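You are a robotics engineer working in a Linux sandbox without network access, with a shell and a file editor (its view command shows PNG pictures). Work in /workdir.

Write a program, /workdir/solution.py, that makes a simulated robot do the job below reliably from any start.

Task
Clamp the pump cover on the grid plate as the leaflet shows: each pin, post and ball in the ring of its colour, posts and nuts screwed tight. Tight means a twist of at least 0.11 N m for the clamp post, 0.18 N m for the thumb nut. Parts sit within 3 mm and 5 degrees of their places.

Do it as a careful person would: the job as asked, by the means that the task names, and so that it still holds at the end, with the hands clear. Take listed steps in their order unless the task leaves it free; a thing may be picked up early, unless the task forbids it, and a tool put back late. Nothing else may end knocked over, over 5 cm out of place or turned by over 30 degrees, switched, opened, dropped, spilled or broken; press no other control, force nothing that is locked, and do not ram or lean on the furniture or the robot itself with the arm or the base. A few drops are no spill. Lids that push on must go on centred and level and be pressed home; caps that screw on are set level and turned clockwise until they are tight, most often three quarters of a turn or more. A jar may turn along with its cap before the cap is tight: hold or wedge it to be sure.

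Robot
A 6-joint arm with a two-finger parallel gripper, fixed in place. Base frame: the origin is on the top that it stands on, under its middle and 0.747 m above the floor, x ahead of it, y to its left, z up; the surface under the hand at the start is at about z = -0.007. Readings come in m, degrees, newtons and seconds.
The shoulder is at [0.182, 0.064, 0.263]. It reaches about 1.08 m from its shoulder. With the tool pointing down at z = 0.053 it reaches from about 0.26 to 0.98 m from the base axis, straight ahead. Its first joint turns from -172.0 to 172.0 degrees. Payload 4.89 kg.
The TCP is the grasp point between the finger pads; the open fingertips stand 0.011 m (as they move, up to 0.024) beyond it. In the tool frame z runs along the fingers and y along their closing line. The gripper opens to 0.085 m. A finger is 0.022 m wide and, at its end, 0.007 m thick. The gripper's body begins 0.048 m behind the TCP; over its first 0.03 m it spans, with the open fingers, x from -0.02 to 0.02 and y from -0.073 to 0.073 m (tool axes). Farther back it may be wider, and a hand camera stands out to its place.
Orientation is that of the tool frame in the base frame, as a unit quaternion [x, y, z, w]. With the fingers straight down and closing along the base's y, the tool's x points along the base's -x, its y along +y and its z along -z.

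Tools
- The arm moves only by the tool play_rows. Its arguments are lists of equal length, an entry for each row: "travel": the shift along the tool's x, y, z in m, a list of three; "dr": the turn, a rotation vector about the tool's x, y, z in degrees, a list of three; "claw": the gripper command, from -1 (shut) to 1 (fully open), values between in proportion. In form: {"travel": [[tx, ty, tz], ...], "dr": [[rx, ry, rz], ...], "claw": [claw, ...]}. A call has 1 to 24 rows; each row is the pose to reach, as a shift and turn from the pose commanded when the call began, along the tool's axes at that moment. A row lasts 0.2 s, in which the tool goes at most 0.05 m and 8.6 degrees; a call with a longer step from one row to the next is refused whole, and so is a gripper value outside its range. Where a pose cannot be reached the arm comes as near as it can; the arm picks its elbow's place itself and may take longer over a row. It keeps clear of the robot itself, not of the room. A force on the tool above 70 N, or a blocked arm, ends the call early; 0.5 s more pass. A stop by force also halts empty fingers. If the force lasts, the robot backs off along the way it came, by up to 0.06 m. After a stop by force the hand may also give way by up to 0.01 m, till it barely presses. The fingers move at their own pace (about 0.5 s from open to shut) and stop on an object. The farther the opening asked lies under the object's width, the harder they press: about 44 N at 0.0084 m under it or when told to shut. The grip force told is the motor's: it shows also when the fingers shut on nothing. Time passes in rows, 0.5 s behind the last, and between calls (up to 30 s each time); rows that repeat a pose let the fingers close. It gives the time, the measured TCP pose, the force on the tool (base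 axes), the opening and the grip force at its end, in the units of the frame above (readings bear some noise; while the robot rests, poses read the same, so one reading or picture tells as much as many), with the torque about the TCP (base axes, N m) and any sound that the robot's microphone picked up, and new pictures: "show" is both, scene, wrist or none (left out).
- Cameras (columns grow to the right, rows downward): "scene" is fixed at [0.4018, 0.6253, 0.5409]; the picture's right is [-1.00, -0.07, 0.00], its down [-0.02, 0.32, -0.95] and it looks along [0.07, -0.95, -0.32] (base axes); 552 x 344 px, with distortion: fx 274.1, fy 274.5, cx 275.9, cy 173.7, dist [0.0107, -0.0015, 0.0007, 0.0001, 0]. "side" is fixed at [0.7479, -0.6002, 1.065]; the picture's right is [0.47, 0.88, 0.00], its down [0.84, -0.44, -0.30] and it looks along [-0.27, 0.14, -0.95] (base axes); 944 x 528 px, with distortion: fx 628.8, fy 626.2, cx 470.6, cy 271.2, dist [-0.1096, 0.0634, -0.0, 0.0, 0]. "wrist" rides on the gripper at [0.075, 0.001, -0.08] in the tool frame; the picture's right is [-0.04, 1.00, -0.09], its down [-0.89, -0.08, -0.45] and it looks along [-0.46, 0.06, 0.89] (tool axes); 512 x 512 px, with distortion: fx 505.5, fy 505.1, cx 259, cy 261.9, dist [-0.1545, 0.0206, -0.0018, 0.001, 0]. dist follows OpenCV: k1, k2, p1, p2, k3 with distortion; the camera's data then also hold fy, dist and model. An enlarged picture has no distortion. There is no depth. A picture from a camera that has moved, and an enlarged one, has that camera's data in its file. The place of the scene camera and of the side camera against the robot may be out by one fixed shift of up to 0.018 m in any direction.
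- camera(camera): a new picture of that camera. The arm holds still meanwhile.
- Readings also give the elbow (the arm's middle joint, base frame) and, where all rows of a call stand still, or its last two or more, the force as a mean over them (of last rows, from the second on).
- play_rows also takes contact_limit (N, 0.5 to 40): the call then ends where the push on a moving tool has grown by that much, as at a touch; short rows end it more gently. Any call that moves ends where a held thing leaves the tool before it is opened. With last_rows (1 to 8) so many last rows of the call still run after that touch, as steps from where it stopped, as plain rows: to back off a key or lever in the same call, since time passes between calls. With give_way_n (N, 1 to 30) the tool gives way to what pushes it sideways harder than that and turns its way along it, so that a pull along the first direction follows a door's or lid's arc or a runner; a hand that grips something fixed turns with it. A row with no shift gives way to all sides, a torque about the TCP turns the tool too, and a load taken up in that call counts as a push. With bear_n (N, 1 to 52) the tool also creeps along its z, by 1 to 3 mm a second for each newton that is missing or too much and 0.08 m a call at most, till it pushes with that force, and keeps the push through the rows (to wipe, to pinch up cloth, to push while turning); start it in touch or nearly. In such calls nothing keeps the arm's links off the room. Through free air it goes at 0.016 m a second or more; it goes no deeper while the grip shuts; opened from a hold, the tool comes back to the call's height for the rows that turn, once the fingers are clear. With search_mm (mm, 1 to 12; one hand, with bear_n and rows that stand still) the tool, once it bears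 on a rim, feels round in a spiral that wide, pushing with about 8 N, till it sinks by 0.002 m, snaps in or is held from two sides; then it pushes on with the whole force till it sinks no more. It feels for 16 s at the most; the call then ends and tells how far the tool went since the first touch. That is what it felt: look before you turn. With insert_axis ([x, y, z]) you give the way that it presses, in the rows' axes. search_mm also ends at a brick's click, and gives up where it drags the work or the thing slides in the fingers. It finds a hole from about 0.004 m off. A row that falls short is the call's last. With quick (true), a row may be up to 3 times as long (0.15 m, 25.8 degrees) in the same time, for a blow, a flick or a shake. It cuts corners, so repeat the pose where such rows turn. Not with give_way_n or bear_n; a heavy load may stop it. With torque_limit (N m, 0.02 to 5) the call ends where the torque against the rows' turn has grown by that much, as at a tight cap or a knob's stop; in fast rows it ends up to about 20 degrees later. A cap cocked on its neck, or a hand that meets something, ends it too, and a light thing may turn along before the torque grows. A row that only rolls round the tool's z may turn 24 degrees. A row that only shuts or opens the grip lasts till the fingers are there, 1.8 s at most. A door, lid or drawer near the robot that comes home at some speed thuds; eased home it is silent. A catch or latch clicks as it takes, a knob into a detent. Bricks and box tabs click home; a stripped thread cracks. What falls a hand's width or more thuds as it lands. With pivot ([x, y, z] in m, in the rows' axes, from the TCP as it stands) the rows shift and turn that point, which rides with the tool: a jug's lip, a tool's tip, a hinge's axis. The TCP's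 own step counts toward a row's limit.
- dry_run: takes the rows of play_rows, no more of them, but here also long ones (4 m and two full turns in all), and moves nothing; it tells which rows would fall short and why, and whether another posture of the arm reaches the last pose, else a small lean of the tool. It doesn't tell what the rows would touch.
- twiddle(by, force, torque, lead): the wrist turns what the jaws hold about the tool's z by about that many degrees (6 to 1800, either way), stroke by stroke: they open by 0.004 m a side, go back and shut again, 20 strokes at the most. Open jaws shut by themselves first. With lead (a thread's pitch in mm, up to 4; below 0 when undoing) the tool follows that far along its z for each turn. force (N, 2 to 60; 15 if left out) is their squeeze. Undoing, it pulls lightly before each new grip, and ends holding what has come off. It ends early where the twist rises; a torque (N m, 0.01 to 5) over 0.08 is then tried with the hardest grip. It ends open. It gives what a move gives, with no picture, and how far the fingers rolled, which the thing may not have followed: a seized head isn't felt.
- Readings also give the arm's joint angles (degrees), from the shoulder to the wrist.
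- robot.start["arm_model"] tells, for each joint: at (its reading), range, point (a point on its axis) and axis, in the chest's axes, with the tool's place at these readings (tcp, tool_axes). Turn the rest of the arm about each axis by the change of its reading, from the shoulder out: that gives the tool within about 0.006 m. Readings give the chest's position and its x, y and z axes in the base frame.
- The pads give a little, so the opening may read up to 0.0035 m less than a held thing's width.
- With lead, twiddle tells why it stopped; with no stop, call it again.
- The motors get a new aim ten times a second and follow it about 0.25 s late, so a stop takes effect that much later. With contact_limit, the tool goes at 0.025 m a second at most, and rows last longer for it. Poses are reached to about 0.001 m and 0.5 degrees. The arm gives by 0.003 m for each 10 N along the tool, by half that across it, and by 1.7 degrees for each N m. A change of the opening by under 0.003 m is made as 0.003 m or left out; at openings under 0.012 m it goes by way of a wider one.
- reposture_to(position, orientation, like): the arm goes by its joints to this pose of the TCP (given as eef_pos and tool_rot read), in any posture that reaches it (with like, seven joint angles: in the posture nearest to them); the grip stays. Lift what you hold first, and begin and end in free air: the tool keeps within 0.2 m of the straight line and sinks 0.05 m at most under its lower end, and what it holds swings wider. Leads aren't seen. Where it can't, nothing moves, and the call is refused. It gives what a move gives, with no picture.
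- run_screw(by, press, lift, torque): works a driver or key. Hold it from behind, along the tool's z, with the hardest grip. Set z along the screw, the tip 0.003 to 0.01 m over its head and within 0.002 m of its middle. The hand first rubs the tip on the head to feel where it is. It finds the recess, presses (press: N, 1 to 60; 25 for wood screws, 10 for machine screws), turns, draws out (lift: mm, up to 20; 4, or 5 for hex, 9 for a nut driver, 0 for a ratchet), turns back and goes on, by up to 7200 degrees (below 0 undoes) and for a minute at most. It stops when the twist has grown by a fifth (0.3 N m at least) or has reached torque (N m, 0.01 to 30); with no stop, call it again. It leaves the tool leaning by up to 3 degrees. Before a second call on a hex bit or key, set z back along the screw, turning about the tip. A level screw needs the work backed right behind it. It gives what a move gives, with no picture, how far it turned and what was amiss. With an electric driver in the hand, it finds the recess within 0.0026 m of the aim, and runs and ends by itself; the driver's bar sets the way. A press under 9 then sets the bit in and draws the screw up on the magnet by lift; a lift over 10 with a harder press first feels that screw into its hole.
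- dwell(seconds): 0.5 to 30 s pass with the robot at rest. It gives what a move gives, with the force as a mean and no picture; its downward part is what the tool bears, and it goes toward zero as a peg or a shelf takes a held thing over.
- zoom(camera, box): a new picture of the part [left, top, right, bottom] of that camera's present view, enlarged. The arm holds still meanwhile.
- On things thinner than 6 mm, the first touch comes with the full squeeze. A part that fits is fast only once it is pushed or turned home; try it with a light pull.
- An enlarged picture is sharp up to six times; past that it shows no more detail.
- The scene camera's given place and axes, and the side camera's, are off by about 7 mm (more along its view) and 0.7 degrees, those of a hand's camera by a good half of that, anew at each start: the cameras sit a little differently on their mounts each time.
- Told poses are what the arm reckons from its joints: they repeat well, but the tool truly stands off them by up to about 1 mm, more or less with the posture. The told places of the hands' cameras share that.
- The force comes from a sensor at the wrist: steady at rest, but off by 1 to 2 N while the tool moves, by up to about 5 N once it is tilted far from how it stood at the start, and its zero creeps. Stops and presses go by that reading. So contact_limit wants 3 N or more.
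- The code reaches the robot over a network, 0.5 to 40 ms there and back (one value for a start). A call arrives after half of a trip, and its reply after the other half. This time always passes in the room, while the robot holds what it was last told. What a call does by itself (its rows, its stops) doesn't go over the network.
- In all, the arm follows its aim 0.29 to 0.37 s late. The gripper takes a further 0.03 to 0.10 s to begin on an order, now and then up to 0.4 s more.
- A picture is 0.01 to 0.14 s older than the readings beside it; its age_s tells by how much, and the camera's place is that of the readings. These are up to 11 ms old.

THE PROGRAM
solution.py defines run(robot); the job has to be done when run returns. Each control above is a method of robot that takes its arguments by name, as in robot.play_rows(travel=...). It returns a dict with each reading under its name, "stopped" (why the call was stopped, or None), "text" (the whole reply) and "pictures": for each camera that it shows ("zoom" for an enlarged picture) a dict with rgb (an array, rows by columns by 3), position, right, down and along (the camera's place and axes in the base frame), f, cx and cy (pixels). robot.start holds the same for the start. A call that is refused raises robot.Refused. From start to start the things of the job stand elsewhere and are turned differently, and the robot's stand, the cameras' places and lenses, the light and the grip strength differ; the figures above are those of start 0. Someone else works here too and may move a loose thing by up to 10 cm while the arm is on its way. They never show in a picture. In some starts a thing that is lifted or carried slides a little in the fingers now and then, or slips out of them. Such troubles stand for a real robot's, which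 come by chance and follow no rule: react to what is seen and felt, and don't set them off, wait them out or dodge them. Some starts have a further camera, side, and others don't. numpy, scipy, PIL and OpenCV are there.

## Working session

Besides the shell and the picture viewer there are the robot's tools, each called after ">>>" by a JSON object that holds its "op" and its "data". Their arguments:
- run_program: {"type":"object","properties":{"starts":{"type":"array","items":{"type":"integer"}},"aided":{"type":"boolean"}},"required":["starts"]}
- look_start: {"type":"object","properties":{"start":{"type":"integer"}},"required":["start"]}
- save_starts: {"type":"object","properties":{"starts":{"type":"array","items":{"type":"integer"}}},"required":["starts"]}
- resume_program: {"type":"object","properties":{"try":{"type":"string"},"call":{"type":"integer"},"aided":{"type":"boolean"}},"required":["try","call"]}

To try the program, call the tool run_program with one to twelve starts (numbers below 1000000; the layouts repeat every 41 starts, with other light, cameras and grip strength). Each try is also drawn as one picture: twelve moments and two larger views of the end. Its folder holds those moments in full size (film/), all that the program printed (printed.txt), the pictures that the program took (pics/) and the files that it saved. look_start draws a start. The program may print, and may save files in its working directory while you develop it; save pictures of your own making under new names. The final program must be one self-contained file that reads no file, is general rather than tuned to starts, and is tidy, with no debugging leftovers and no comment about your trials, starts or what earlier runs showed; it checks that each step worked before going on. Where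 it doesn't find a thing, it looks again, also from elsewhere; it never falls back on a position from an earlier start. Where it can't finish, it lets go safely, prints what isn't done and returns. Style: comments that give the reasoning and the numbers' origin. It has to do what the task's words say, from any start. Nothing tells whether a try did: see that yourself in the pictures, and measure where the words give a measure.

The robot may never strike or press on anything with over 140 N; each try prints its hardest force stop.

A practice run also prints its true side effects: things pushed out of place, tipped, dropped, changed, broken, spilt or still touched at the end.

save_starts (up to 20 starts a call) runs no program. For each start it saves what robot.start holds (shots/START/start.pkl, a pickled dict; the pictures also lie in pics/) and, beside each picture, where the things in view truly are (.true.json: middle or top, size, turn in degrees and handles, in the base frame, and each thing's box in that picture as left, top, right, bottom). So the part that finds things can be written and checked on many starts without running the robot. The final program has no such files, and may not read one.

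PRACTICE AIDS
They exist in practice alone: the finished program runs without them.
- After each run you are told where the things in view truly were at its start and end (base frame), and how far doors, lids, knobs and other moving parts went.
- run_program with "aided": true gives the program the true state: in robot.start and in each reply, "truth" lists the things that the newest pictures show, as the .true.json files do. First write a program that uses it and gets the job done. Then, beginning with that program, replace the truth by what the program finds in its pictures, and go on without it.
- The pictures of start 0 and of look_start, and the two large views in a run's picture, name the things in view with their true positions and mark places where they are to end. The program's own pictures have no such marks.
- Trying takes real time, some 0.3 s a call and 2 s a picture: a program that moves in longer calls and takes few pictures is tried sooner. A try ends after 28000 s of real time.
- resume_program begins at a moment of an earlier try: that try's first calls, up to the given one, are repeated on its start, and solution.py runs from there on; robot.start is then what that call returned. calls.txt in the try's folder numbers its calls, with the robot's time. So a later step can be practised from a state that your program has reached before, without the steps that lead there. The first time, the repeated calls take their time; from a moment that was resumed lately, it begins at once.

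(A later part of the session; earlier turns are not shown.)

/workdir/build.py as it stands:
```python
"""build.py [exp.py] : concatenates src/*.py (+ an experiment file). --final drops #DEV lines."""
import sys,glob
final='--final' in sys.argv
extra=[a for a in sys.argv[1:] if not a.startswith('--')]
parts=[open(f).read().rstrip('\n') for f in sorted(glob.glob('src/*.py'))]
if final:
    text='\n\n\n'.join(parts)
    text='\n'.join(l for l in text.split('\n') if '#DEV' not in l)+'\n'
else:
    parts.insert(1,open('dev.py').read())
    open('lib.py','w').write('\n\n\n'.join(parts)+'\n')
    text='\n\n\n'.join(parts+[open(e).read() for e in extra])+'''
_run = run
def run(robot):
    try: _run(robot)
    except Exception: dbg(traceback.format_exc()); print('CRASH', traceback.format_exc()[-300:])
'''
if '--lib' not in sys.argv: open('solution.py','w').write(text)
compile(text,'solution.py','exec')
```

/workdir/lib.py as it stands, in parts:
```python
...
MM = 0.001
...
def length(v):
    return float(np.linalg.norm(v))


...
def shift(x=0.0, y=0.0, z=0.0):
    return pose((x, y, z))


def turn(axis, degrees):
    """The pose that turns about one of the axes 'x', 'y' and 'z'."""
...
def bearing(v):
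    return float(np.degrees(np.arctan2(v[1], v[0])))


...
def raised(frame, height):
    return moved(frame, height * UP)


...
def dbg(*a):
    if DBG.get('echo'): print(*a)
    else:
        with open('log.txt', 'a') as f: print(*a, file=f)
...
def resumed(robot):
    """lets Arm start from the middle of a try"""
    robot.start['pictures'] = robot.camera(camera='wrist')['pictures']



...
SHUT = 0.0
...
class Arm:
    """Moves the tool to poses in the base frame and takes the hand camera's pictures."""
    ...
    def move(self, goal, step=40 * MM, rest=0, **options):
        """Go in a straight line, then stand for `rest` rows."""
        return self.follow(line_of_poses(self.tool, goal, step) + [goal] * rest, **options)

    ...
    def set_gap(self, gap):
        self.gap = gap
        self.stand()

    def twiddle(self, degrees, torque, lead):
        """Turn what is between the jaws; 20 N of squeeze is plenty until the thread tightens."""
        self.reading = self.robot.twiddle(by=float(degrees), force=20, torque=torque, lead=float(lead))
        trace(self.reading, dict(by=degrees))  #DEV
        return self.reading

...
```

```bash
cd /workdir
cat > exp8.py <<'EOF'
def run(robot):
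    resumed(robot); arm=Arm(robot); arm.gap=arm.opening; sc=SC
    def look(tag):
        home=arm.tool; r=robot.camera(camera='scene'); T=r['truth']
        g=lambda n: min([t for t in T if t['name']==n],key=lambda t:length(np.array(t['centre'])-home[:3,3]))
        dbg(tag,'tool %.1f'%bearing(home[:3,0]),'arm',g('clamp arm')['yaw'],g('clamp arm')['centre'],'nut',g('thumb nut')['yaw'],'post',g('clamp post')['yaw'],'T',arm.reading['ft_torque'][2],'F',arm.force)
    arm.twiddle(1080,.3,1.25*sc); arm.twiddle(1080,.3,1.25*sc); look('tight')
    home=arm.tool; arm.move(raised(home,.04)); up=arm.tool
    yaw=min([t for t in robot.camera(camera='scene')['truth'] if t['name']=='clamp arm'],key=lambda t:length(np.array(t['centre'])-home[:3,3]))['yaw']
    stud=shift(.6908,-.1589,.0105+.034*sc); rel=shift(.029*sc,0,.003+.024)@turn('y',180)@turn('z',180)
    tool=lambda y: stud@turn('z',y)@rel
    arm.gap=.03; arm.move(raised(tool(yaw),.05)); arm.move(tool(yaw),3*MM,contact_limit=5); arm.move(tool(yaw),1*MM); arm.set_gap(SHUT); look('grip')
    for d in (-2,-4,-6): arm.move(tool(yaw+d),rest=1); look(d)
    arm.set_gap(.03); look('open')
    arm.set_gap(SHUT); arm.move(tool(yaw),rest=1); look('ccw'); arm.set_gap(.03); look('open')
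    arm.move(raised(arm.tool,.05)); arm.gap=.036; arm.move(up); arm.move(home,3*MM,contact_limit=5)
    for k in range(2): arm.twiddle(200,.3,1.25*sc); look('again')
SC=0.974
EOF
python3 build.py exp8.py
```

```text
(no output)
```

>>> {"op": "resume_program", "data": {"try": "020_start13", "call": 576, "aided": true}}

```text
start 13: the program ran to its end; ended at 1501 s after 31 calls; force stops 0; side effects: none; picture: runs/024_start13/film.png
truly, at the start (base frame, m): locating pin middle [0.462, -0.262, 0.018], turned -101.0 degrees; locating pin middle [0.429, -0.045, 0.018], turned -151.0 degrees; rest pin middle [0.515, -0.049, 0.013], turned -164.0 degrees; tooling ball middle [0.572, -0.302, 0.027], turned 113.0 degrees; pump cover middle [0.874, -0.096, 0.011], turned -173.0 degrees; clamp arm middle [0.763, -0.07, 0.002], turned 8.0 degrees; clamp arm middle [0.73, -0.289, 0.002], turned 56.0 degrees; clamp post middle [0.305, -0.079, 0.008], turned -67.0 degrees; thumb nut middle [0.83, -0.314, 0.006], turned 53.0 degrees; clamp post middle [0.727, -0.135, 0.011], turned -2.0 degrees; thumb nut middle [0.596, -0.013, 0.006], turned -131.0 degrees; fixture leaflet middle [0.619, 0.168, 0.135], turned 0.0 degrees; pin holder middle [0.358, -0.184, 0.006], turned 11.0 degrees
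truly, at the end (base frame, m): locating pin middle [0.633, -0.169, 0.021], turned 96.0 degrees; tooling ball middle [0.672, -0.221, 0.03], turned -142.0 degrees; pump cover middle [0.603, -0.163, 0.046], turned 10.0 degrees; clamp arm middle [0.67, -0.163, 0.049], turned -169.0 degrees; clamp arm middle [0.538, -0.185, 0.049], turned 10.0 degrees; clamp post middle [0.518, -0.187, 0.032], turned 119.0 degrees; thumb nut middle [0.83, -0.314, 0.006], turned 53.0 degrees; clamp post middle [0.691, -0.159, 0.032], turned 2.0 degrees; thumb nut middle [0.691, -0.159, 0.063], turned -128.0 degrees; fixture leaflet middle [0.619, 0.168, 0.135], turned 0.0 degrees; pin holder middle [0.358, -0.184, 0.006], turned 11.0 degrees
```

```bash
cd /workdir && cut -c1-150 runs/024_start13/log.txt
```

```text
    [1398s] {'by': 1080} [ 690.3 -158.7   86.7] F [0.13, 0.33, -0.25] op 0.0384 fingers rolled: 900.0 | strokes: 6
    [1446s] {'by': 1080} [ 691.2 -157.9   84.8] F [0.1, 0.39, -0.57] op 0.0381 fingers rolled: 487.0 | strokes: 5 | stopped: the twist at the wrist ro
tight tool 62.1 arm -168.0 [0.67, -0.163, 0.049] nut -127.0 post 2.0 T -0.02 F [ 0.1   0.39 -0.57]
    [1455s] {'contact_limit': 5} [ 662.9 -164.6   71.1] F [0.5, 0.3, -0.6] op 0.0301 
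grip tool -167.7 arm -167.0 [0.67, -0.163, 0.049] nut -127.0 post 2.0 T 0.01 F [ 0.69  0.9  -0.35]
-2 tool -169.9 arm -170.0 [0.67, -0.163, 0.049] nut -129.0 post 0.0 T 0.15 F [ 0.2  2.2 -0.3]
-4 tool -171.7 arm -171.0 [0.67, -0.162, 0.049] nut -130.0 post -2.0 T 0.18 F [ 0.4  2.8 -0.1]
-6 tool -173.0 arm -172.0 [0.67, -0.162, 0.049] nut -131.0 post -2.0 T 0.74 F [ 1.5 -2.8 -3.5]
open tool -173.0 arm -172.0 [0.67, -0.162, 0.049] nut -131.0 post -2.0 T -0.01 F [ 0.61  0.25 -0.27]
ccw tool -170.0 arm -170.0 [0.67, -0.162, 0.049] nut -128.0 post 1.0 T -0.11 F [-2.   1.3 -4.8]
open tool -170.0 arm -170.0 [0.67, -0.162, 0.049] nut -128.0 post 1.0 T -0.01 F [ 0.29  0.91 -0.6 ]
    [1476s] {'contact_limit': 5} [ 691.2 -158.3   85. ] F [0.7, 0.2, -0.7] op 0.0365 
    [1489s] {'by': 200} [ 691.3 -158.4   85. ] F [0.37, 0.54, -0.49] op 0.0381 fingers rolled: 12.0 | strokes: 2 | stopped: the twist at the wrist ros
again tool 33.1 arm -172.0 [0.67, -0.162, 0.049] nut -131.0 post -1.0 T -0.01 F [ 0.37  0.54 -0.49]
    [1501s] {'by': 200} [ 691.4 -158.5   85.2] F [-0.19, 0.37, -0.27] op 0.0371 fingers rolled: 5.0 | strokes: 2 | stopped: the twist at the wrist ros
again tool 23.3 arm -169.0 [0.67, -0.163, 0.049] nut -128.0 post 2.0 T -0.02 F [-0.19  0.37 -0.27]
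```

```bash
cd /workdir && wc -l src/*.py && cat src/a_head.py src/b_arm.py
```

```text
  119 src/a_head.py
  166 src/b_arm.py
  101 src/c_view.py
  163 src/d_plate.py
  196 src/e_shapes.py
  118 src/f_fit.py
  112 src/g_room.py
  233 src/h_find.py
  232 src/i_bench.py
  126 src/j_grip.py
  338 src/k_job.py
 1904 total
"""Clamp the pump cover on the grid plate, in the order of the leaflet.

The hand camera does all the seeing.  It first finds the plate, whose hole grid
also calibrates the camera's mount and gives the size of the kit.  A survey then
maps the loose parts and whatever stands tall enough to be in the arm's way.
Each part is measured on the table, again in the fingers and once more in its
seat, by fitting its outline to enlarged pictures.

Lengths are in metres and angles in degrees; poses are 4 x 4 matrices in the
base frame unless their name says otherwise.
"""
import collections
import contextlib
import copy
import functools
import itertools

import cv2
import numpy as np
from scipy import ndimage
from scipy.optimize import least_squares
from scipy.spatial import Delaunay, cKDTree
from scipy.spatial.distance import cdist
from scipy.spatial.transform import Rotation

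MM = 0.001
UP = np.array([0.0, 0.0, 1.0])


class Setback(Exception):
    """A step did not work out; it may be tried again from a fresh look."""


# ------------------------------------------------------------------ geometry

def unit(v):
    v = np.asarray(v, float)
    return v / np.maximum(np.linalg.norm(v, axis=-1, keepdims=True), 1e-12)


def length(v):
    return float(np.linalg.norm(v))


def pose(position=(0, 0, 0), axes=np.eye(3)):
    result = np.eye(4)
    result[:3, :3], result[:3, 3] = axes, position
    return result


def shift(x=0.0, y=0.0, z=0.0):
    return pose((x, y, z))


def turn(axis, degrees):
    """The pose that turns about one of the axes 'x', 'y' and 'z'."""
    i, j = {"x": (1, 2), "y": (2, 0), "z": (0, 1)}[axis]
    c, s = np.cos(np.radians(degrees)), np.sin(np.radians(degrees))
    result = np.eye(4)
    result[i, i], result[i, j], result[j, i], result[j, j] = c, -s, s, c
    return result


def inverse(frame):
    return pose(-frame[:3, :3].T @ frame[:3, 3], frame[:3, :3].T)


def apply(frame, points):
    return np.asarray(points, float) @ frame[:3, :3].T + frame[:3, 3]


def moved(frame, offset):
    """The same pose, shifted in the base frame."""
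    return pose(frame[:3, 3] + offset, frame[:3, :3])


def rotation_matrix(radians):
    return cv2.Rodrigues(np.asarray(radians, float))[0]


def rotation_vector(axes):
    return Rotation.from_matrix(axes).as_rotvec(degrees=True)


def angle_between(a, b):
    return float(np.degrees(np.arccos(np.clip(unit(a) @ unit(b), -1, 1))))


def bearing(v):
    return float(np.degrees(np.arctan2(v[1], v[0])))


def heading(degrees):
    return turn("z", degrees)[:3, 0]


def wrapped(degrees):
    return (degrees + 180.0) % 360.0 - 180.0


def frame_along(origin, z_axis):
    """A frame with this z axis and a level y axis."""
    z_axis = unit(z_axis)
    y_axis = np.cross(UP, z_axis)
    y_axis = unit(y_axis) if length(y_axis) > 1e-6 else np.array([0.0, 1.0, 0.0])
    return pose(origin, np.column_stack([np.cross(y_axis, z_axis), y_axis, z_axis]))


def raised(frame, height):
    return moved(frame, height * UP)


def line_of_poses(start, end, step=40 * MM, swing=7.5):
    """Poses from start (left out) to end, spaced within what one row may do."""
    offset = end[:3, 3] - start[:3, 3]
    spin = rotation_vector(start[:3, :3].T @ end[:3, :3])
    count = max(1, int(np.ceil(max(length(offset) / step, length(spin) / swing))))
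    return [pose(start[:3, 3] + k * offset, start[:3, :3] @ rotation_matrix(np.radians(k * spin)))
            for k in np.arange(1, count + 1) / count]
# ----------------------------------------------------------------------- arm

# The joint angles, the arm's centre line from shoulder to wrist, and the degrees left before
# a joint's end or a singular posture (below zero: out of reach).
Posture = collections.namedtuple("Posture", "angles line slack")


class Kinematics:
    """Closed-form kinematics of the arm, elbow up, measured from its arm_model."""

    def __init__(self, start):
        model = start["arm_model"]
        joints = [0, 1, 3, 4, 5, 6]  # the model's third joint is a dummy
        points = np.array(model["point"])[joints]
        axes = unit(np.array(model["axis"])[joints])
        self.limits = np.array(model["range"])[joints]
        self.limits[0] = (-111, 111)  # farther round, the forearm meets the pole on the robot's slab
        self.shoulder = np.array(start["chest position"]) + points[0]
        self.upper_arm = length(np.cross(points[2] - points[1], axes[1]))
        self.forearm = length(np.cross(points[3] - points[2], axes[1]))
        self.side_step = (points[4] - points[0]) @ axes[1]
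        self.wrist_step = abs((points[5] - points[4]) @ axes[4])
        self.hand = (np.array(model["tcp"]) - points[4]) @ axes[5]

    def solve(self, tool):
        x_axis, z_axis = tool[:3, 0], tool[:3, 2]
        wrist = tool[:3, 3] - self.hand * z_axis - self.shoulder
        askew = np.arcsin(self.side_step / max(length(wrist[:2]), self.side_step))
        pan = np.arctan2(wrist[1], wrist[0]) - askew
        out = np.array([np.cos(pan), np.sin(pan), 0.0])
        side = np.array([-out[1], out[0], 0.0])
        pitch = np.arctan2(-z_axis @ out, -z_axis[2])
        link = np.cos(pitch) * out - np.sin(pitch) * UP
        fore_end = wrist - self.wrist_step * link - self.side_step * side
        a, b = self.upper_arm, self.forearm
        cosine = np.clip((fore_end @ fore_end - a * a - b * b) / (2 * a * b), -1, 1)
        elbow = np.arccos(cosine)
        lift = np.arctan2(fore_end @ out, fore_end[2]) - np.arctan2(b * np.sin(elbow), a + b * cosine)
        angles = np.degrees([pan, lift, elbow, lift + elbow - pitch, np.arccos(-z_axis @ side),
                             np.arctan2(link @ tool[:3, 1], -link @ x_axis)])
        elbow_point, step = a * (np.sin(lift) * out + np.cos(lift) * UP), self.side_step * side
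        line = [step, elbow_point + step, elbow_point, fore_end, fore_end + step, wrist]
        ends = min((angles - self.limits[:, 0]).min(), (self.limits[:, 1] - angles).min())
        slack = min(ends - 5, angles[2] - 14, 72 - abs(angles[4] - 90), 60 - np.degrees(askew))
        return Posture(angles, self.shoulder + np.array(line), slack)

    @staticmethod
    def tool_axes(angles):
        pan, lift, elbow, bend, sway, roll = angles
        return (turn("z", pan) @ turn("y", lift + elbow - bend) @ turn("x", sway - 90)
                @ turn("y", 180) @ turn("z", roll))[:3, :3]


FULL_OPENING = 85 * MM
SHUT = 0.0


def finger_reach(opening):
    """How far the fingertips stand beyond the TCP; they swing on an arc as they shut."""
    return float(np.interp(opening / MM, [22, 43, 64, 85], [24.0, 22.4, 18.2, 11.1])) * MM


class Arm:
    """Moves the tool to poses in the base frame and takes the hand camera's pictures."""

    ROWS = 24  # the most that one call takes

    def __init__(self, robot):
        self.robot = robot
        self.kinematics = Kinematics(robot.start)
        self.reading = robot.start
        self.gap = FULL_OPENING  # the opening asked
        self.lens = robot.start["pictures"]["wrist"]
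        self.told_mount = inverse(self.tool) @ camera_frame(self.lens)
        self.mount_error = np.eye(4)

    @property
    def tool(self):
        return pose(self.reading["eef_pos"], Rotation.from_quat(self.reading["tool_rot"]).as_matrix())

    @property
    def opening(self):
        return self.reading["opening"]

    @property
    def force(self):
        return np.array(self.reading.get("mean force", self.reading["ft_force"]))

    @property
    def mount(self):
        return self.told_mount @ self.mount_error

    def _rows(self, origin, poses):
        steps = [inverse(origin) @ p for p in poses]
        claw = float(np.clip(2 * self.gap / FULL_OPENING - 1, -1, 1))
        return dict(travel=[s[:3, 3].tolist() for s in steps],
                    dr=[rotation_vector(s[:3, :3]).tolist() for s in steps],
                    claw=[claw] * len(steps))

    def follow(self, poses, **options):
        """Play one row for each pose; tells whether all of them ran.

        The rows count from the measured pose, so each move makes up for what the last one missed.
        """
        origin = self.tool
        for first in range(0, len(poses), self.ROWS):
            batch = poses[first:first + self.ROWS]
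            rows = self._rows(origin, batch)
            # Near its own body the arm may have to swerve; ask first, as it would swerve blindly.
            cramped = any(length(p[:2, 3]) < 0.4 or self.kinematics.solve(p).slack < 3 for p in batch)
            if cramped and "fall short" in self.robot.dry_run(**rows)["text"]:
                dbg('dry', self.robot.dry_run(**rows)["text"][:200])  #DEV
                return False
            self.reading = self.robot.play_rows(**rows, **options)
            trace(self.reading, options)  #DEV
            if self.reading["stopped"] or "out of reach" in self.reading["text"]:
                return False
            origin = batch[-1]
        return True

    def move(self, goal, step=40 * MM, rest=0, **options):
        """Go in a straight line, then stand for `rest` rows."""
        return self.follow(line_of_poses(self.tool, goal, step) + [goal] * rest, **options)

    def rise(self, height):
        """Go straight up, then swing forward if the arm stands too far round to start a route from."""
        self.move(raised(self.tool, max(0.0, height - self.tool[2, 3])))
        axis, pan = self.kinematics.shoulder, self.kinematics.solve(self.tool).angles[0]
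        swing = np.clip(pan, -100, 100) - pan
        self.follow([pose(axis) @ turn("z", by) @ pose(-axis) @ self.tool
                     for by in np.linspace(0, swing, 1 + int(np.ceil(abs(swing) / 2)))[1:]])

    def stand(self, rows=2, **options):
        return self.follow([self.tool] * rows, **options)

    def set_gap(self, gap):
        self.gap = gap
        self.stand()

    def twiddle(self, degrees, torque, lead):
        """Turn what is between the jaws; 20 N of squeeze is plenty until the thread tightens."""
        self.reading = self.robot.twiddle(by=float(degrees), force=20, torque=torque, lead=float(lead))
        trace(self.reading, dict(by=degrees))  #DEV
        return self.reading

    def view_from(self, tool):
        """The camera as it would stand at this tool pose, to project with."""
        return View(self.lens, tool @ self.mount)

    def _view(self, picture):
        view = View(picture, camera_frame(picture) @ self.mount_error)
        view.tool, view.opening = view.frame @ inverse(self.mount), self.opening
        return view

    def picture(self):
        return self._view(self.robot.camera(camera="wrist")["pictures"]["wrist"])

    def close_up(self, points):
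        """An enlarged picture that holds these points; six times is as sharp as it gets."""
        pixels = self.view_from(self.tool).project(points)
        size = np.array(self.lens["rgb"].shape[1::-1])
        side = int(np.clip(np.ptp(pixels, axis=0).max(), size.min() / 6, size.min()))
        middle = (pixels.min(0) + pixels.max(0)) / 2
        left, top = np.clip(middle - side / 2, 0, size - side).astype(int).tolist()
        reply = self.robot.zoom(camera="wrist", box=[left, top, left + side, top + side])
        return self._view(reply["pictures"]["zoom"])
```

```bash
cd /workdir && cat src/k_job.py
```

```text
# ------------------------------------------------------------------- the job

# Thread pitch in mm, and the twist to ask for: two thirds over the task's 0.11 and 0.18 N m,
# as the wrist's sensor is off by some hundredths.
Thread = collections.namedtuple("Thread", "pitch torque")
THREADS = {"red post": Thread(1.5, 0.2), "green post": Thread(1.5, 0.2), "nut": Thread(1.25, 0.3)}
# How high above its seat, in mm, each part first meets its hole, pin or stud.
LEAD_IN = {"red post": 8, "green post": 8, "ball": 11, "rest pin": 11, "locating pin": 11,
           "cover": 10, "clamp arm": 18, "nut": 8}
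PUSH_FITS = ("ball", "rest pin", "locating pin")
GIVE = 0.3 * MM  # how far the arm yields to each newton along the tool


def leaflet_steps(plate):
    """Each part in its seat, in the leaflet's order, placed by the rings as they are on this plate."""
    def seat(kind, point, height=0, yaw=0.0):
        return Thing(kind, pose(point + height * MM * plate.scale * UP) @ turn("z", yaw), plate.scale)

    rings = {colour: plate.holes[holes] for colour, holes in plate.rings.items()}
    (red,), (green,), (white,), (yellow,) = (rings[colour] for colour in ("red", "green", "white", "yellow"))
    middle, along = rings["blue"].mean(0), rings["blue"][1] - rings["blue"][0]
    along *= np.sign(np.cross(along, yellow - middle)[2])  # the cover's wide side lies on the rest pin
    return [seat("green post", green), seat("red post", red),
            seat("ball", white), seat("rest pin", yellow), *(seat("locating pin", hole) for hole in rings["blue"]),
            seat("cover", middle, 22, bearing(along)),
            *(seat("clamp arm", post, 34, bearing(middle - post)) for post in (green, red)),
            *(seat("nut", post, 44) for post in (green, red))]


def misfit(part, seat):
    """How far a part is from its seat: sideways, upward, and turned (degrees)."""
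    offset = part.point() - seat.point()
    twist = 0.0 if part.kind in ROUND else abs(wrapped(bearing(part.frame[:3, 0]) - bearing(seat.frame[:3, 0])))
    return length(offset[:2]), offset[2], max(twist, angle_between(part.axis, UP))


class Hand:
    """Takes hold of parts, carries them and lets them go."""

    def __init__(self, bench):
        self.bench, self.arm = bench, bench.arm
        self.load = None  # the part held, posed in the tool frame
        self.width = self.gap = 0.0
        self.tare = np.zeros(3)

    def holds(self):
        """The pads give, so a held part reads up to 3.5 mm narrower than it is."""
        return -4 * MM < self.arm.opening - self.width < 2.5 * MM

    def check_hold(self):
        if not self.holds():
            kind, self.load = self.load.kind, None
            raise Setback(f"the {kind} is not in the fingers")

    def hover_over(self, part, tool, gap):
        """Bring the open fingers above a part, and see where exactly it is from there."""
        arm = self.arm
        arm.gap = self.gap = gap
        tips = apply(tool, hand_balls(round(gap, 3))[:, :3])[:, 2].min()
        if not self.bench.travel(raised(tool, max(part.skeleton[:, 2].max() - tips, 15 * MM) + 4 * MM)):
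            raise Setback(f"no way to the {part.kind}")
        view = arm.close_up(part.surroundings(8 * MM))
        seen = refine(part, [view], 3 * MM, (3 * MM, 3 * MM, 1e-6, 1e-5, 1e-5, 0.1), others=self.bench.others(part))
        snap('hover', [view], [seen]); dbg(' hover', tell(seen), (seen.middle - part.middle) * 1000)  #DEV
        if seen.support < PRESENT:
            self.bench.lose(part)
        return seen

    def lower_onto(self, tool):
        """Go down to a grip in two stages; the second makes up for what the first one missed."""
        arm = self.arm
        arm.move(raised(tool, arm.tool[2, 3] - tool[2, 3] - 2 * MM))
        if arm.move(raised(tool, 4 * MM), 4 * MM, contact_limit=5):
            arm.move(tool, 1.5 * MM, contact_limit=5)
        dbg(' lowered', (arm.tool - tool)[:3, 3] * 1000)  #DEV
        if length((arm.tool - tool)[:3, 3]) > 2.5 * MM:
            raise Setback("the fingers met something on their way down")

    def pick(self, part, transfer):
        arm, grip = self.arm, transfer.grip
        self.bench.failed_grips.append(grip.tool)  # until it has held
        seen = self.hover_over(part, grip.tool, transfer.gap)
        if part.kind in ROUND and abs(part.axis[2]) > 0.99:  # it has no turn to follow
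            seen = part.at(moved(part.frame, seen.point() - part.point()))
        self.lower_onto(seen.frame @ inverse(part.frame) @ grip.tool)
        arm.set_gap(SHUT)
        self.bench.loose.remove(part)
        # The jaws centre the part and square it up; along the pads it stays where it lay.
        planned = inverse(grip.tool) @ part.frame
        offset = apply(inverse(arm.tool), seen.middle) - part.at(planned).middle
        self.load, self.width = part.at(moved(planned, offset * (1, 0, 1))), grip.width
        dbg(' gripped', arm.opening, grip.width, arm.reading['grasp_force'])  #DEV
        self.check_hold()
        if not arm.move(raised(arm.tool, 10 * MM), 3 * MM, contact_limit=20):
            self.load = None
            raise Setback(f"the {part.kind} did not come up at a light pull")
        self.bench.failed_grips.pop()
        under = TRAVEL_ROOM - clearance(as_balls(seen.skeleton), SLAB[None])
        if under > 0:  # the robot's slab overhangs the table, so draw the part out before lifting it
            arm.move(moved(arm.tool, 2 * under * heading(bearing(seen.middle))), 5 * MM, contact_limit=10)

    def carry(self, target, height):
        goal = raised(target.frame, height) @ inverse(self.load.frame)
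        arrived = self.bench.travel(goal, self.load.skeleton[::3])
        self.check_hold()
        if not arrived:
            raise Setback(f"no way for the {target.kind}")
        self.tare = self.arm.force

    def look_at_load(self):
        """See how the part sits in the fingers: between the pads it can slide and swivel."""
        arm, load = self.arm, self.load
        view = arm.close_up(apply(arm.tool, load.surroundings(10 * MM)))
        part = load.at(view.tool @ load.frame)
        sight, closing = unit(part.middle - view.eye), view.tool[:3, 1]
        axes = np.column_stack([np.cross(closing, sight), closing, sight])
        # One picture tells the distance poorly, so that is left as known unless the part has slid.
        fit = refine(part, [view], 1.5 * MM, (2 * MM, 0.3 * MM, 0.2 * MM, 0.003, 0.02, 0.003), axes)
        if fit.support < LIKELY or length(fit.middle - part.middle) > 1.2 * MM:
            pads = view.tool @ shift(z=finger_reach(self.width) - 8 * MM)
            slid = [part.at(pads @ shift(x * MM, 0, z * MM) @ turn("y", swivel) @ inverse(pads) @ part.frame)
                    for x in range(-6, 7, 2) for z in range(-4, 11, 2) for swivel in range(-24, 25, 6)]
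            slid.sort(key=lambda guess: -support(guess, [view], within=1.0 * MM))
            fits = [refine(guess, [view], 2 * MM, (3 * MM, 0.3 * MM, 3 * MM, 0.003, 0.15, 0.003), axes)
                    for guess in [fit] + slid[:5]]
            dbg(' slid?', fit.support, [f.support for f in fits])  #DEV
            fit = max(fits, key=lambda other: other.support)
        self.load = load.at(inverse(view.tool) @ fit.frame)
        snap('hand', [view], [fit]); dbg(' in hand', (self.load.middle - load.middle) * 1000, rotation_vector(self.load.frame[:3, :3] @ load.frame[:3, :3].T), fit.support)  #DEV
        if fit.support < PRESENT:
            raise Setback(f"the {load.kind} has shifted too far in the fingers")

    def height_over(self, target):
        return (self.arm.tool @ self.load.frame)[2, 3] - target.frame[2, 3]

    def bring_down(self, target, lead_in):
        """Carry the part over the target and lower it until it touches something."""
        arm = self.arm
        self.carry(target, lead_in + 15 * MM)
        self.look_at_load()
        tool = target.frame @ inverse(self.load.frame)
        if self.bench.space().room(tool, self.width, leeway=1) < -MM:
            raise Setback(f"as the {target.kind} now sits in the fingers, they have no room")
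        for height in (6 * MM, 2.5 * MM):
            arm.move(raised(tool, lead_in + height), 4 * MM, rest=1)
        dbg(' over', (arm.tool - tool)[:3, 3] * 1000)  #DEV
        arm.move(raised(arm.tool, -self.height_over(target) - 4 * MM), 1 * MM, contact_limit=4)
        dbg(' touched', (arm.tool - tool)[:3, 3] * 1000)  #DEV
        self.check_hold()

    def ease(self):
        """Take the push off, so that the hand doesn't spring forward when it opens."""
        self.arm.stand()
        for _ in range(3):
            push = (self.arm.force - self.tare) @ self.arm.tool[:3, :3]
            dbg(' push', push)  #DEV
            if length(push) < 5:
                break
            self.arm.move(self.arm.tool @ pose(GIVE * push * (0.5, 0.5, 0.9)), 2 * MM, rest=2)

    def insert(self, target, push):
        """Set the part into its hole or onto its pins; a threaded one is left at its thread's start."""
        arm, lead_in = self.arm, LEAD_IN[target.kind] * MM * target.scale
        self.bring_down(target, lead_in)
        if self.height_over(target) > 2 * MM:
            arm.stand(8, bear_n=8, search_mm=3, insert_axis=(-arm.tool[2, :3]).tolist())
            dbg(' searched', ((arm.tool @ self.load.frame) - target.frame)[:3, 3] * 1000)  #DEV
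        if target.kind not in THREADS:
            if self.height_over(target) > lead_in - 2 * MM:
                raise Setback(f"the {target.kind} did not find its seat")
            if target.kind in PUSH_FITS or self.height_over(target) > 2 * MM:
                depth = max(self.height_over(target), 0) + push * GIVE
                arm.move(raised(arm.tool, -depth), 1 * MM, contact_limit=push)
                dbg(' pressed', ((arm.tool @ self.load.frame) - target.frame)[:3, 3] * 1000)  #DEV
        self.ease()

    def let_go(self):
        self.load = None
        self.arm.set_gap(max(self.gap, self.arm.opening + 4 * MM))
        self.withdraw()

    def withdraw(self):
        self.arm.move(raised(self.arm.tool, 55 * MM), 12 * MM)

    def park(self, target):
        self.bring_down(target, 0.0)
        self.ease()
        self.let_go()
        self.bench.loose.append(target)

    def free(self):
        """After a setback: lay down what is still held, and get clear of the table."""
        if self.load is not None and self.holds():
            self.withdraw()
            places = parking_places(self.bench, self.load.at(self.arm.tool @ self.load.frame))
            space = self.bench.space(2 * MM)
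            for target, _ in sorted(places, key=lambda place: place[1]):
                if space.room(raised(target.frame @ inverse(self.load.frame), 2 * MM), self.gap) > 0:
                    with contextlib.suppress(Setback):
                        self.carry(target, 25 * MM)
                        self.arm.move(raised(self.arm.tool, -30 * MM), 1.5 * MM, contact_limit=4)
                    break
        self.let_go()


class Fitter:
    """Works through the leaflet's steps, checking each before the next."""

    ATTEMPTS = 7

    def __init__(self, robot):
        self.arm = Arm(robot)
        self.bench = Bench(self.arm)
        self.hand = Hand(self.bench)

    def move_aside(self, part, cares=(ROOMY, SNUG, TIGHT), seat=None):
        """Lay a part down where it has room, and from where it can go on to its seat; tells if it could."""
        places = parking_places(self.bench, part)
        for care in cares:
            while transfer := plan_transfer(self.bench, part, places, care, makeshift=True):
                after = copy.copy(self.bench)
                after.loose = [transfer.target if thing is part else thing for thing in after.loose]
                if seat is None or plan_transfer(after, transfer.target, seat_targets(seat), SNUG, makeshift=False):
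                    dbg('aside', tell(part), '->', tell(transfer.target), care, tilt_of(transfer.grip.tool))  #DEV
                    self.hand.pick(part, transfer)
                    self.hand.park(transfer.target)
                    return True
                places = [place for place in places if place[0] is not transfer.target]
        return False

    def screwing_grips(self, seat):
        """Grips from straight above, all the way round."""
        return [grip for grip in grips_on(seat) if grip.cost < 0.01]

    def make_room(self, seat, part):
        """Move loose parts off the seat, and out of the circle that the fingers sweep in screwing."""
        bench = self.bench
        sweep = self.screwing_grips(seat) if seat.kind in THREADS else []
        for other in [thing for thing in bench.loose if thing is not part and thing.kind != "holder"]:
            space = bench.space(5 * MM, [other])
            if (clearance(as_balls(seat.skeleton), np.array(fences_of([other]))) < 3 * MM
                    or any(-np.inf < space.room(grip.tool, grip.width + 12 * MM) < 2 * MM for grip in sweep)):
                if not self.move_aside(bench.measure(other)):
                    raise Setback(f"the {other.kind} is in the way and cannot be gripped")

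    def fetch(self, seat):
        """Pick up a part for this seat, if need be by way of a better place; returns its target."""
        bench = self.bench
        targets = seat_targets(seat)
        for _ in range(4):
            parts = [thing for thing in bench.loose if thing.kind == seat.kind]
            if not parts:
                raise Setback(f"no {seat.kind} was found")
            part = min(parts, key=lambda thing: length(thing.middle - seat.middle))
            self.make_room(seat, part)
            part = bench.measure(part)
            for cares in ((ROOMY, SNUG), (TIGHT,)):
                transfers = (plan_transfer(bench, part, targets, care, makeshift=False) for care in cares)
                transfer = next(filter(None, transfers), None)
                if transfer:
                    dbg('fetch', tell(part), 'gap', transfer.gap - transfer.grip.width, 'tilt', tilt_of(transfer.grip.tool), 'cost', transfer.grip.cost)  #DEV
                    self.hand.pick(part, transfer)
                    return transfer.target
                if self.move_aside(part, cares, seat):
                    break
            else:
                neighbours = [other for other in bench.loose if other is not part and other.kind != "holder"
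                              and other.distance(part.skeleton).min() < 0.05]
                if not any(self.move_aside(bench.measure(other)) for other in neighbours):
                    break
        raise Setback(f"the {seat.kind} cannot be gripped where it lies")

    def screw(self, seat, height):
        """Run a post or nut down from this height above its seat, and tighten it."""
        arm, hand, thread = self.arm, self.hand, THREADS[seat.kind]
        part = seat.at(raised(seat.frame, height))
        grip = min(self.screwing_grips(part), key=lambda grip: abs(arm.kinematics.solve(grip.tool).angles[5]))
        seen = hand.hover_over(part, grip.tool, grip.width + 10 * MM)
        hand.lower_onto(moved(grip.tool, seen.point() - part.point()))
        lead = thread.pitch * seat.scale
        left = 360 * (height / (lead * MM) + 2)  # two turns spare, for the thread to catch
        while left > 30:
            reply = arm.twiddle(min(left, 1080), thread.torque, lead)
            left -= max(reply.get("fingers rolled", 0), 150)
            if reply["stopped"]:
                break
        hand.let_go()
        return "torque asked" in (reply["stopped"] or "")

    def fit(self, seat, attempt):
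        bench, hand = self.bench, self.hand
        hand.insert(self.fetch(seat), push=min(20 + 5 * attempt, 40))
        height = hand.height_over(seat)
        hand.let_go()
        bench.fitted.append(seat)
        for _ in range(3):
            tight = seat.kind not in THREADS or self.screw(seat, height)
            part = bench.inspect(seat)
            aside, height, turned = misfit(part, seat)
            centred = aside < 2 * MM and turned < 3
            if centred and tight and height < 2 * MM:
                return
            if not centred or seat.kind not in THREADS:
                break
        bench.loose.append(part)
        raise Setback(f"the {seat.kind} does not sit right")

    def work(self):
        arm, bench = self.arm, self.bench
        arm.rise(HIGH)
        bench.set_up()
        for seat in leaflet_steps(bench.plate):
            for attempt in range(self.ATTEMPTS):
                bench.take_stock()
                dbg(f"=== {seat.kind} attempt {attempt} at {arm.reading['time_s']:.0f}s, real {time.time() - T0:.0f}s")  #DEV
                try:
                    self.fit(seat, attempt)
                    break
                except Setback as trouble:
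                    print(f"Setback: {trouble}.")
                    dbg('SETBACK', trouble)  #DEV
                    bench.fitted = [thing for thing in bench.fitted if thing is not seat]
                    self.hand.free()
            else:
                raise Setback(f"the {seat.kind} could not be fitted")
        for seat in bench.fitted:
            if seat.kind in ("ball", "cover", "clamp arm"):
                bench.inspect(seat)


def run(robot):
    fitter = Fitter(robot)
    try:
        fitter.work()
        print("The cover is clamped.")
    except Setback as trouble:
        print(f"Not finished: {trouble}.")
    fitter.arm.rise(HIGH)
```

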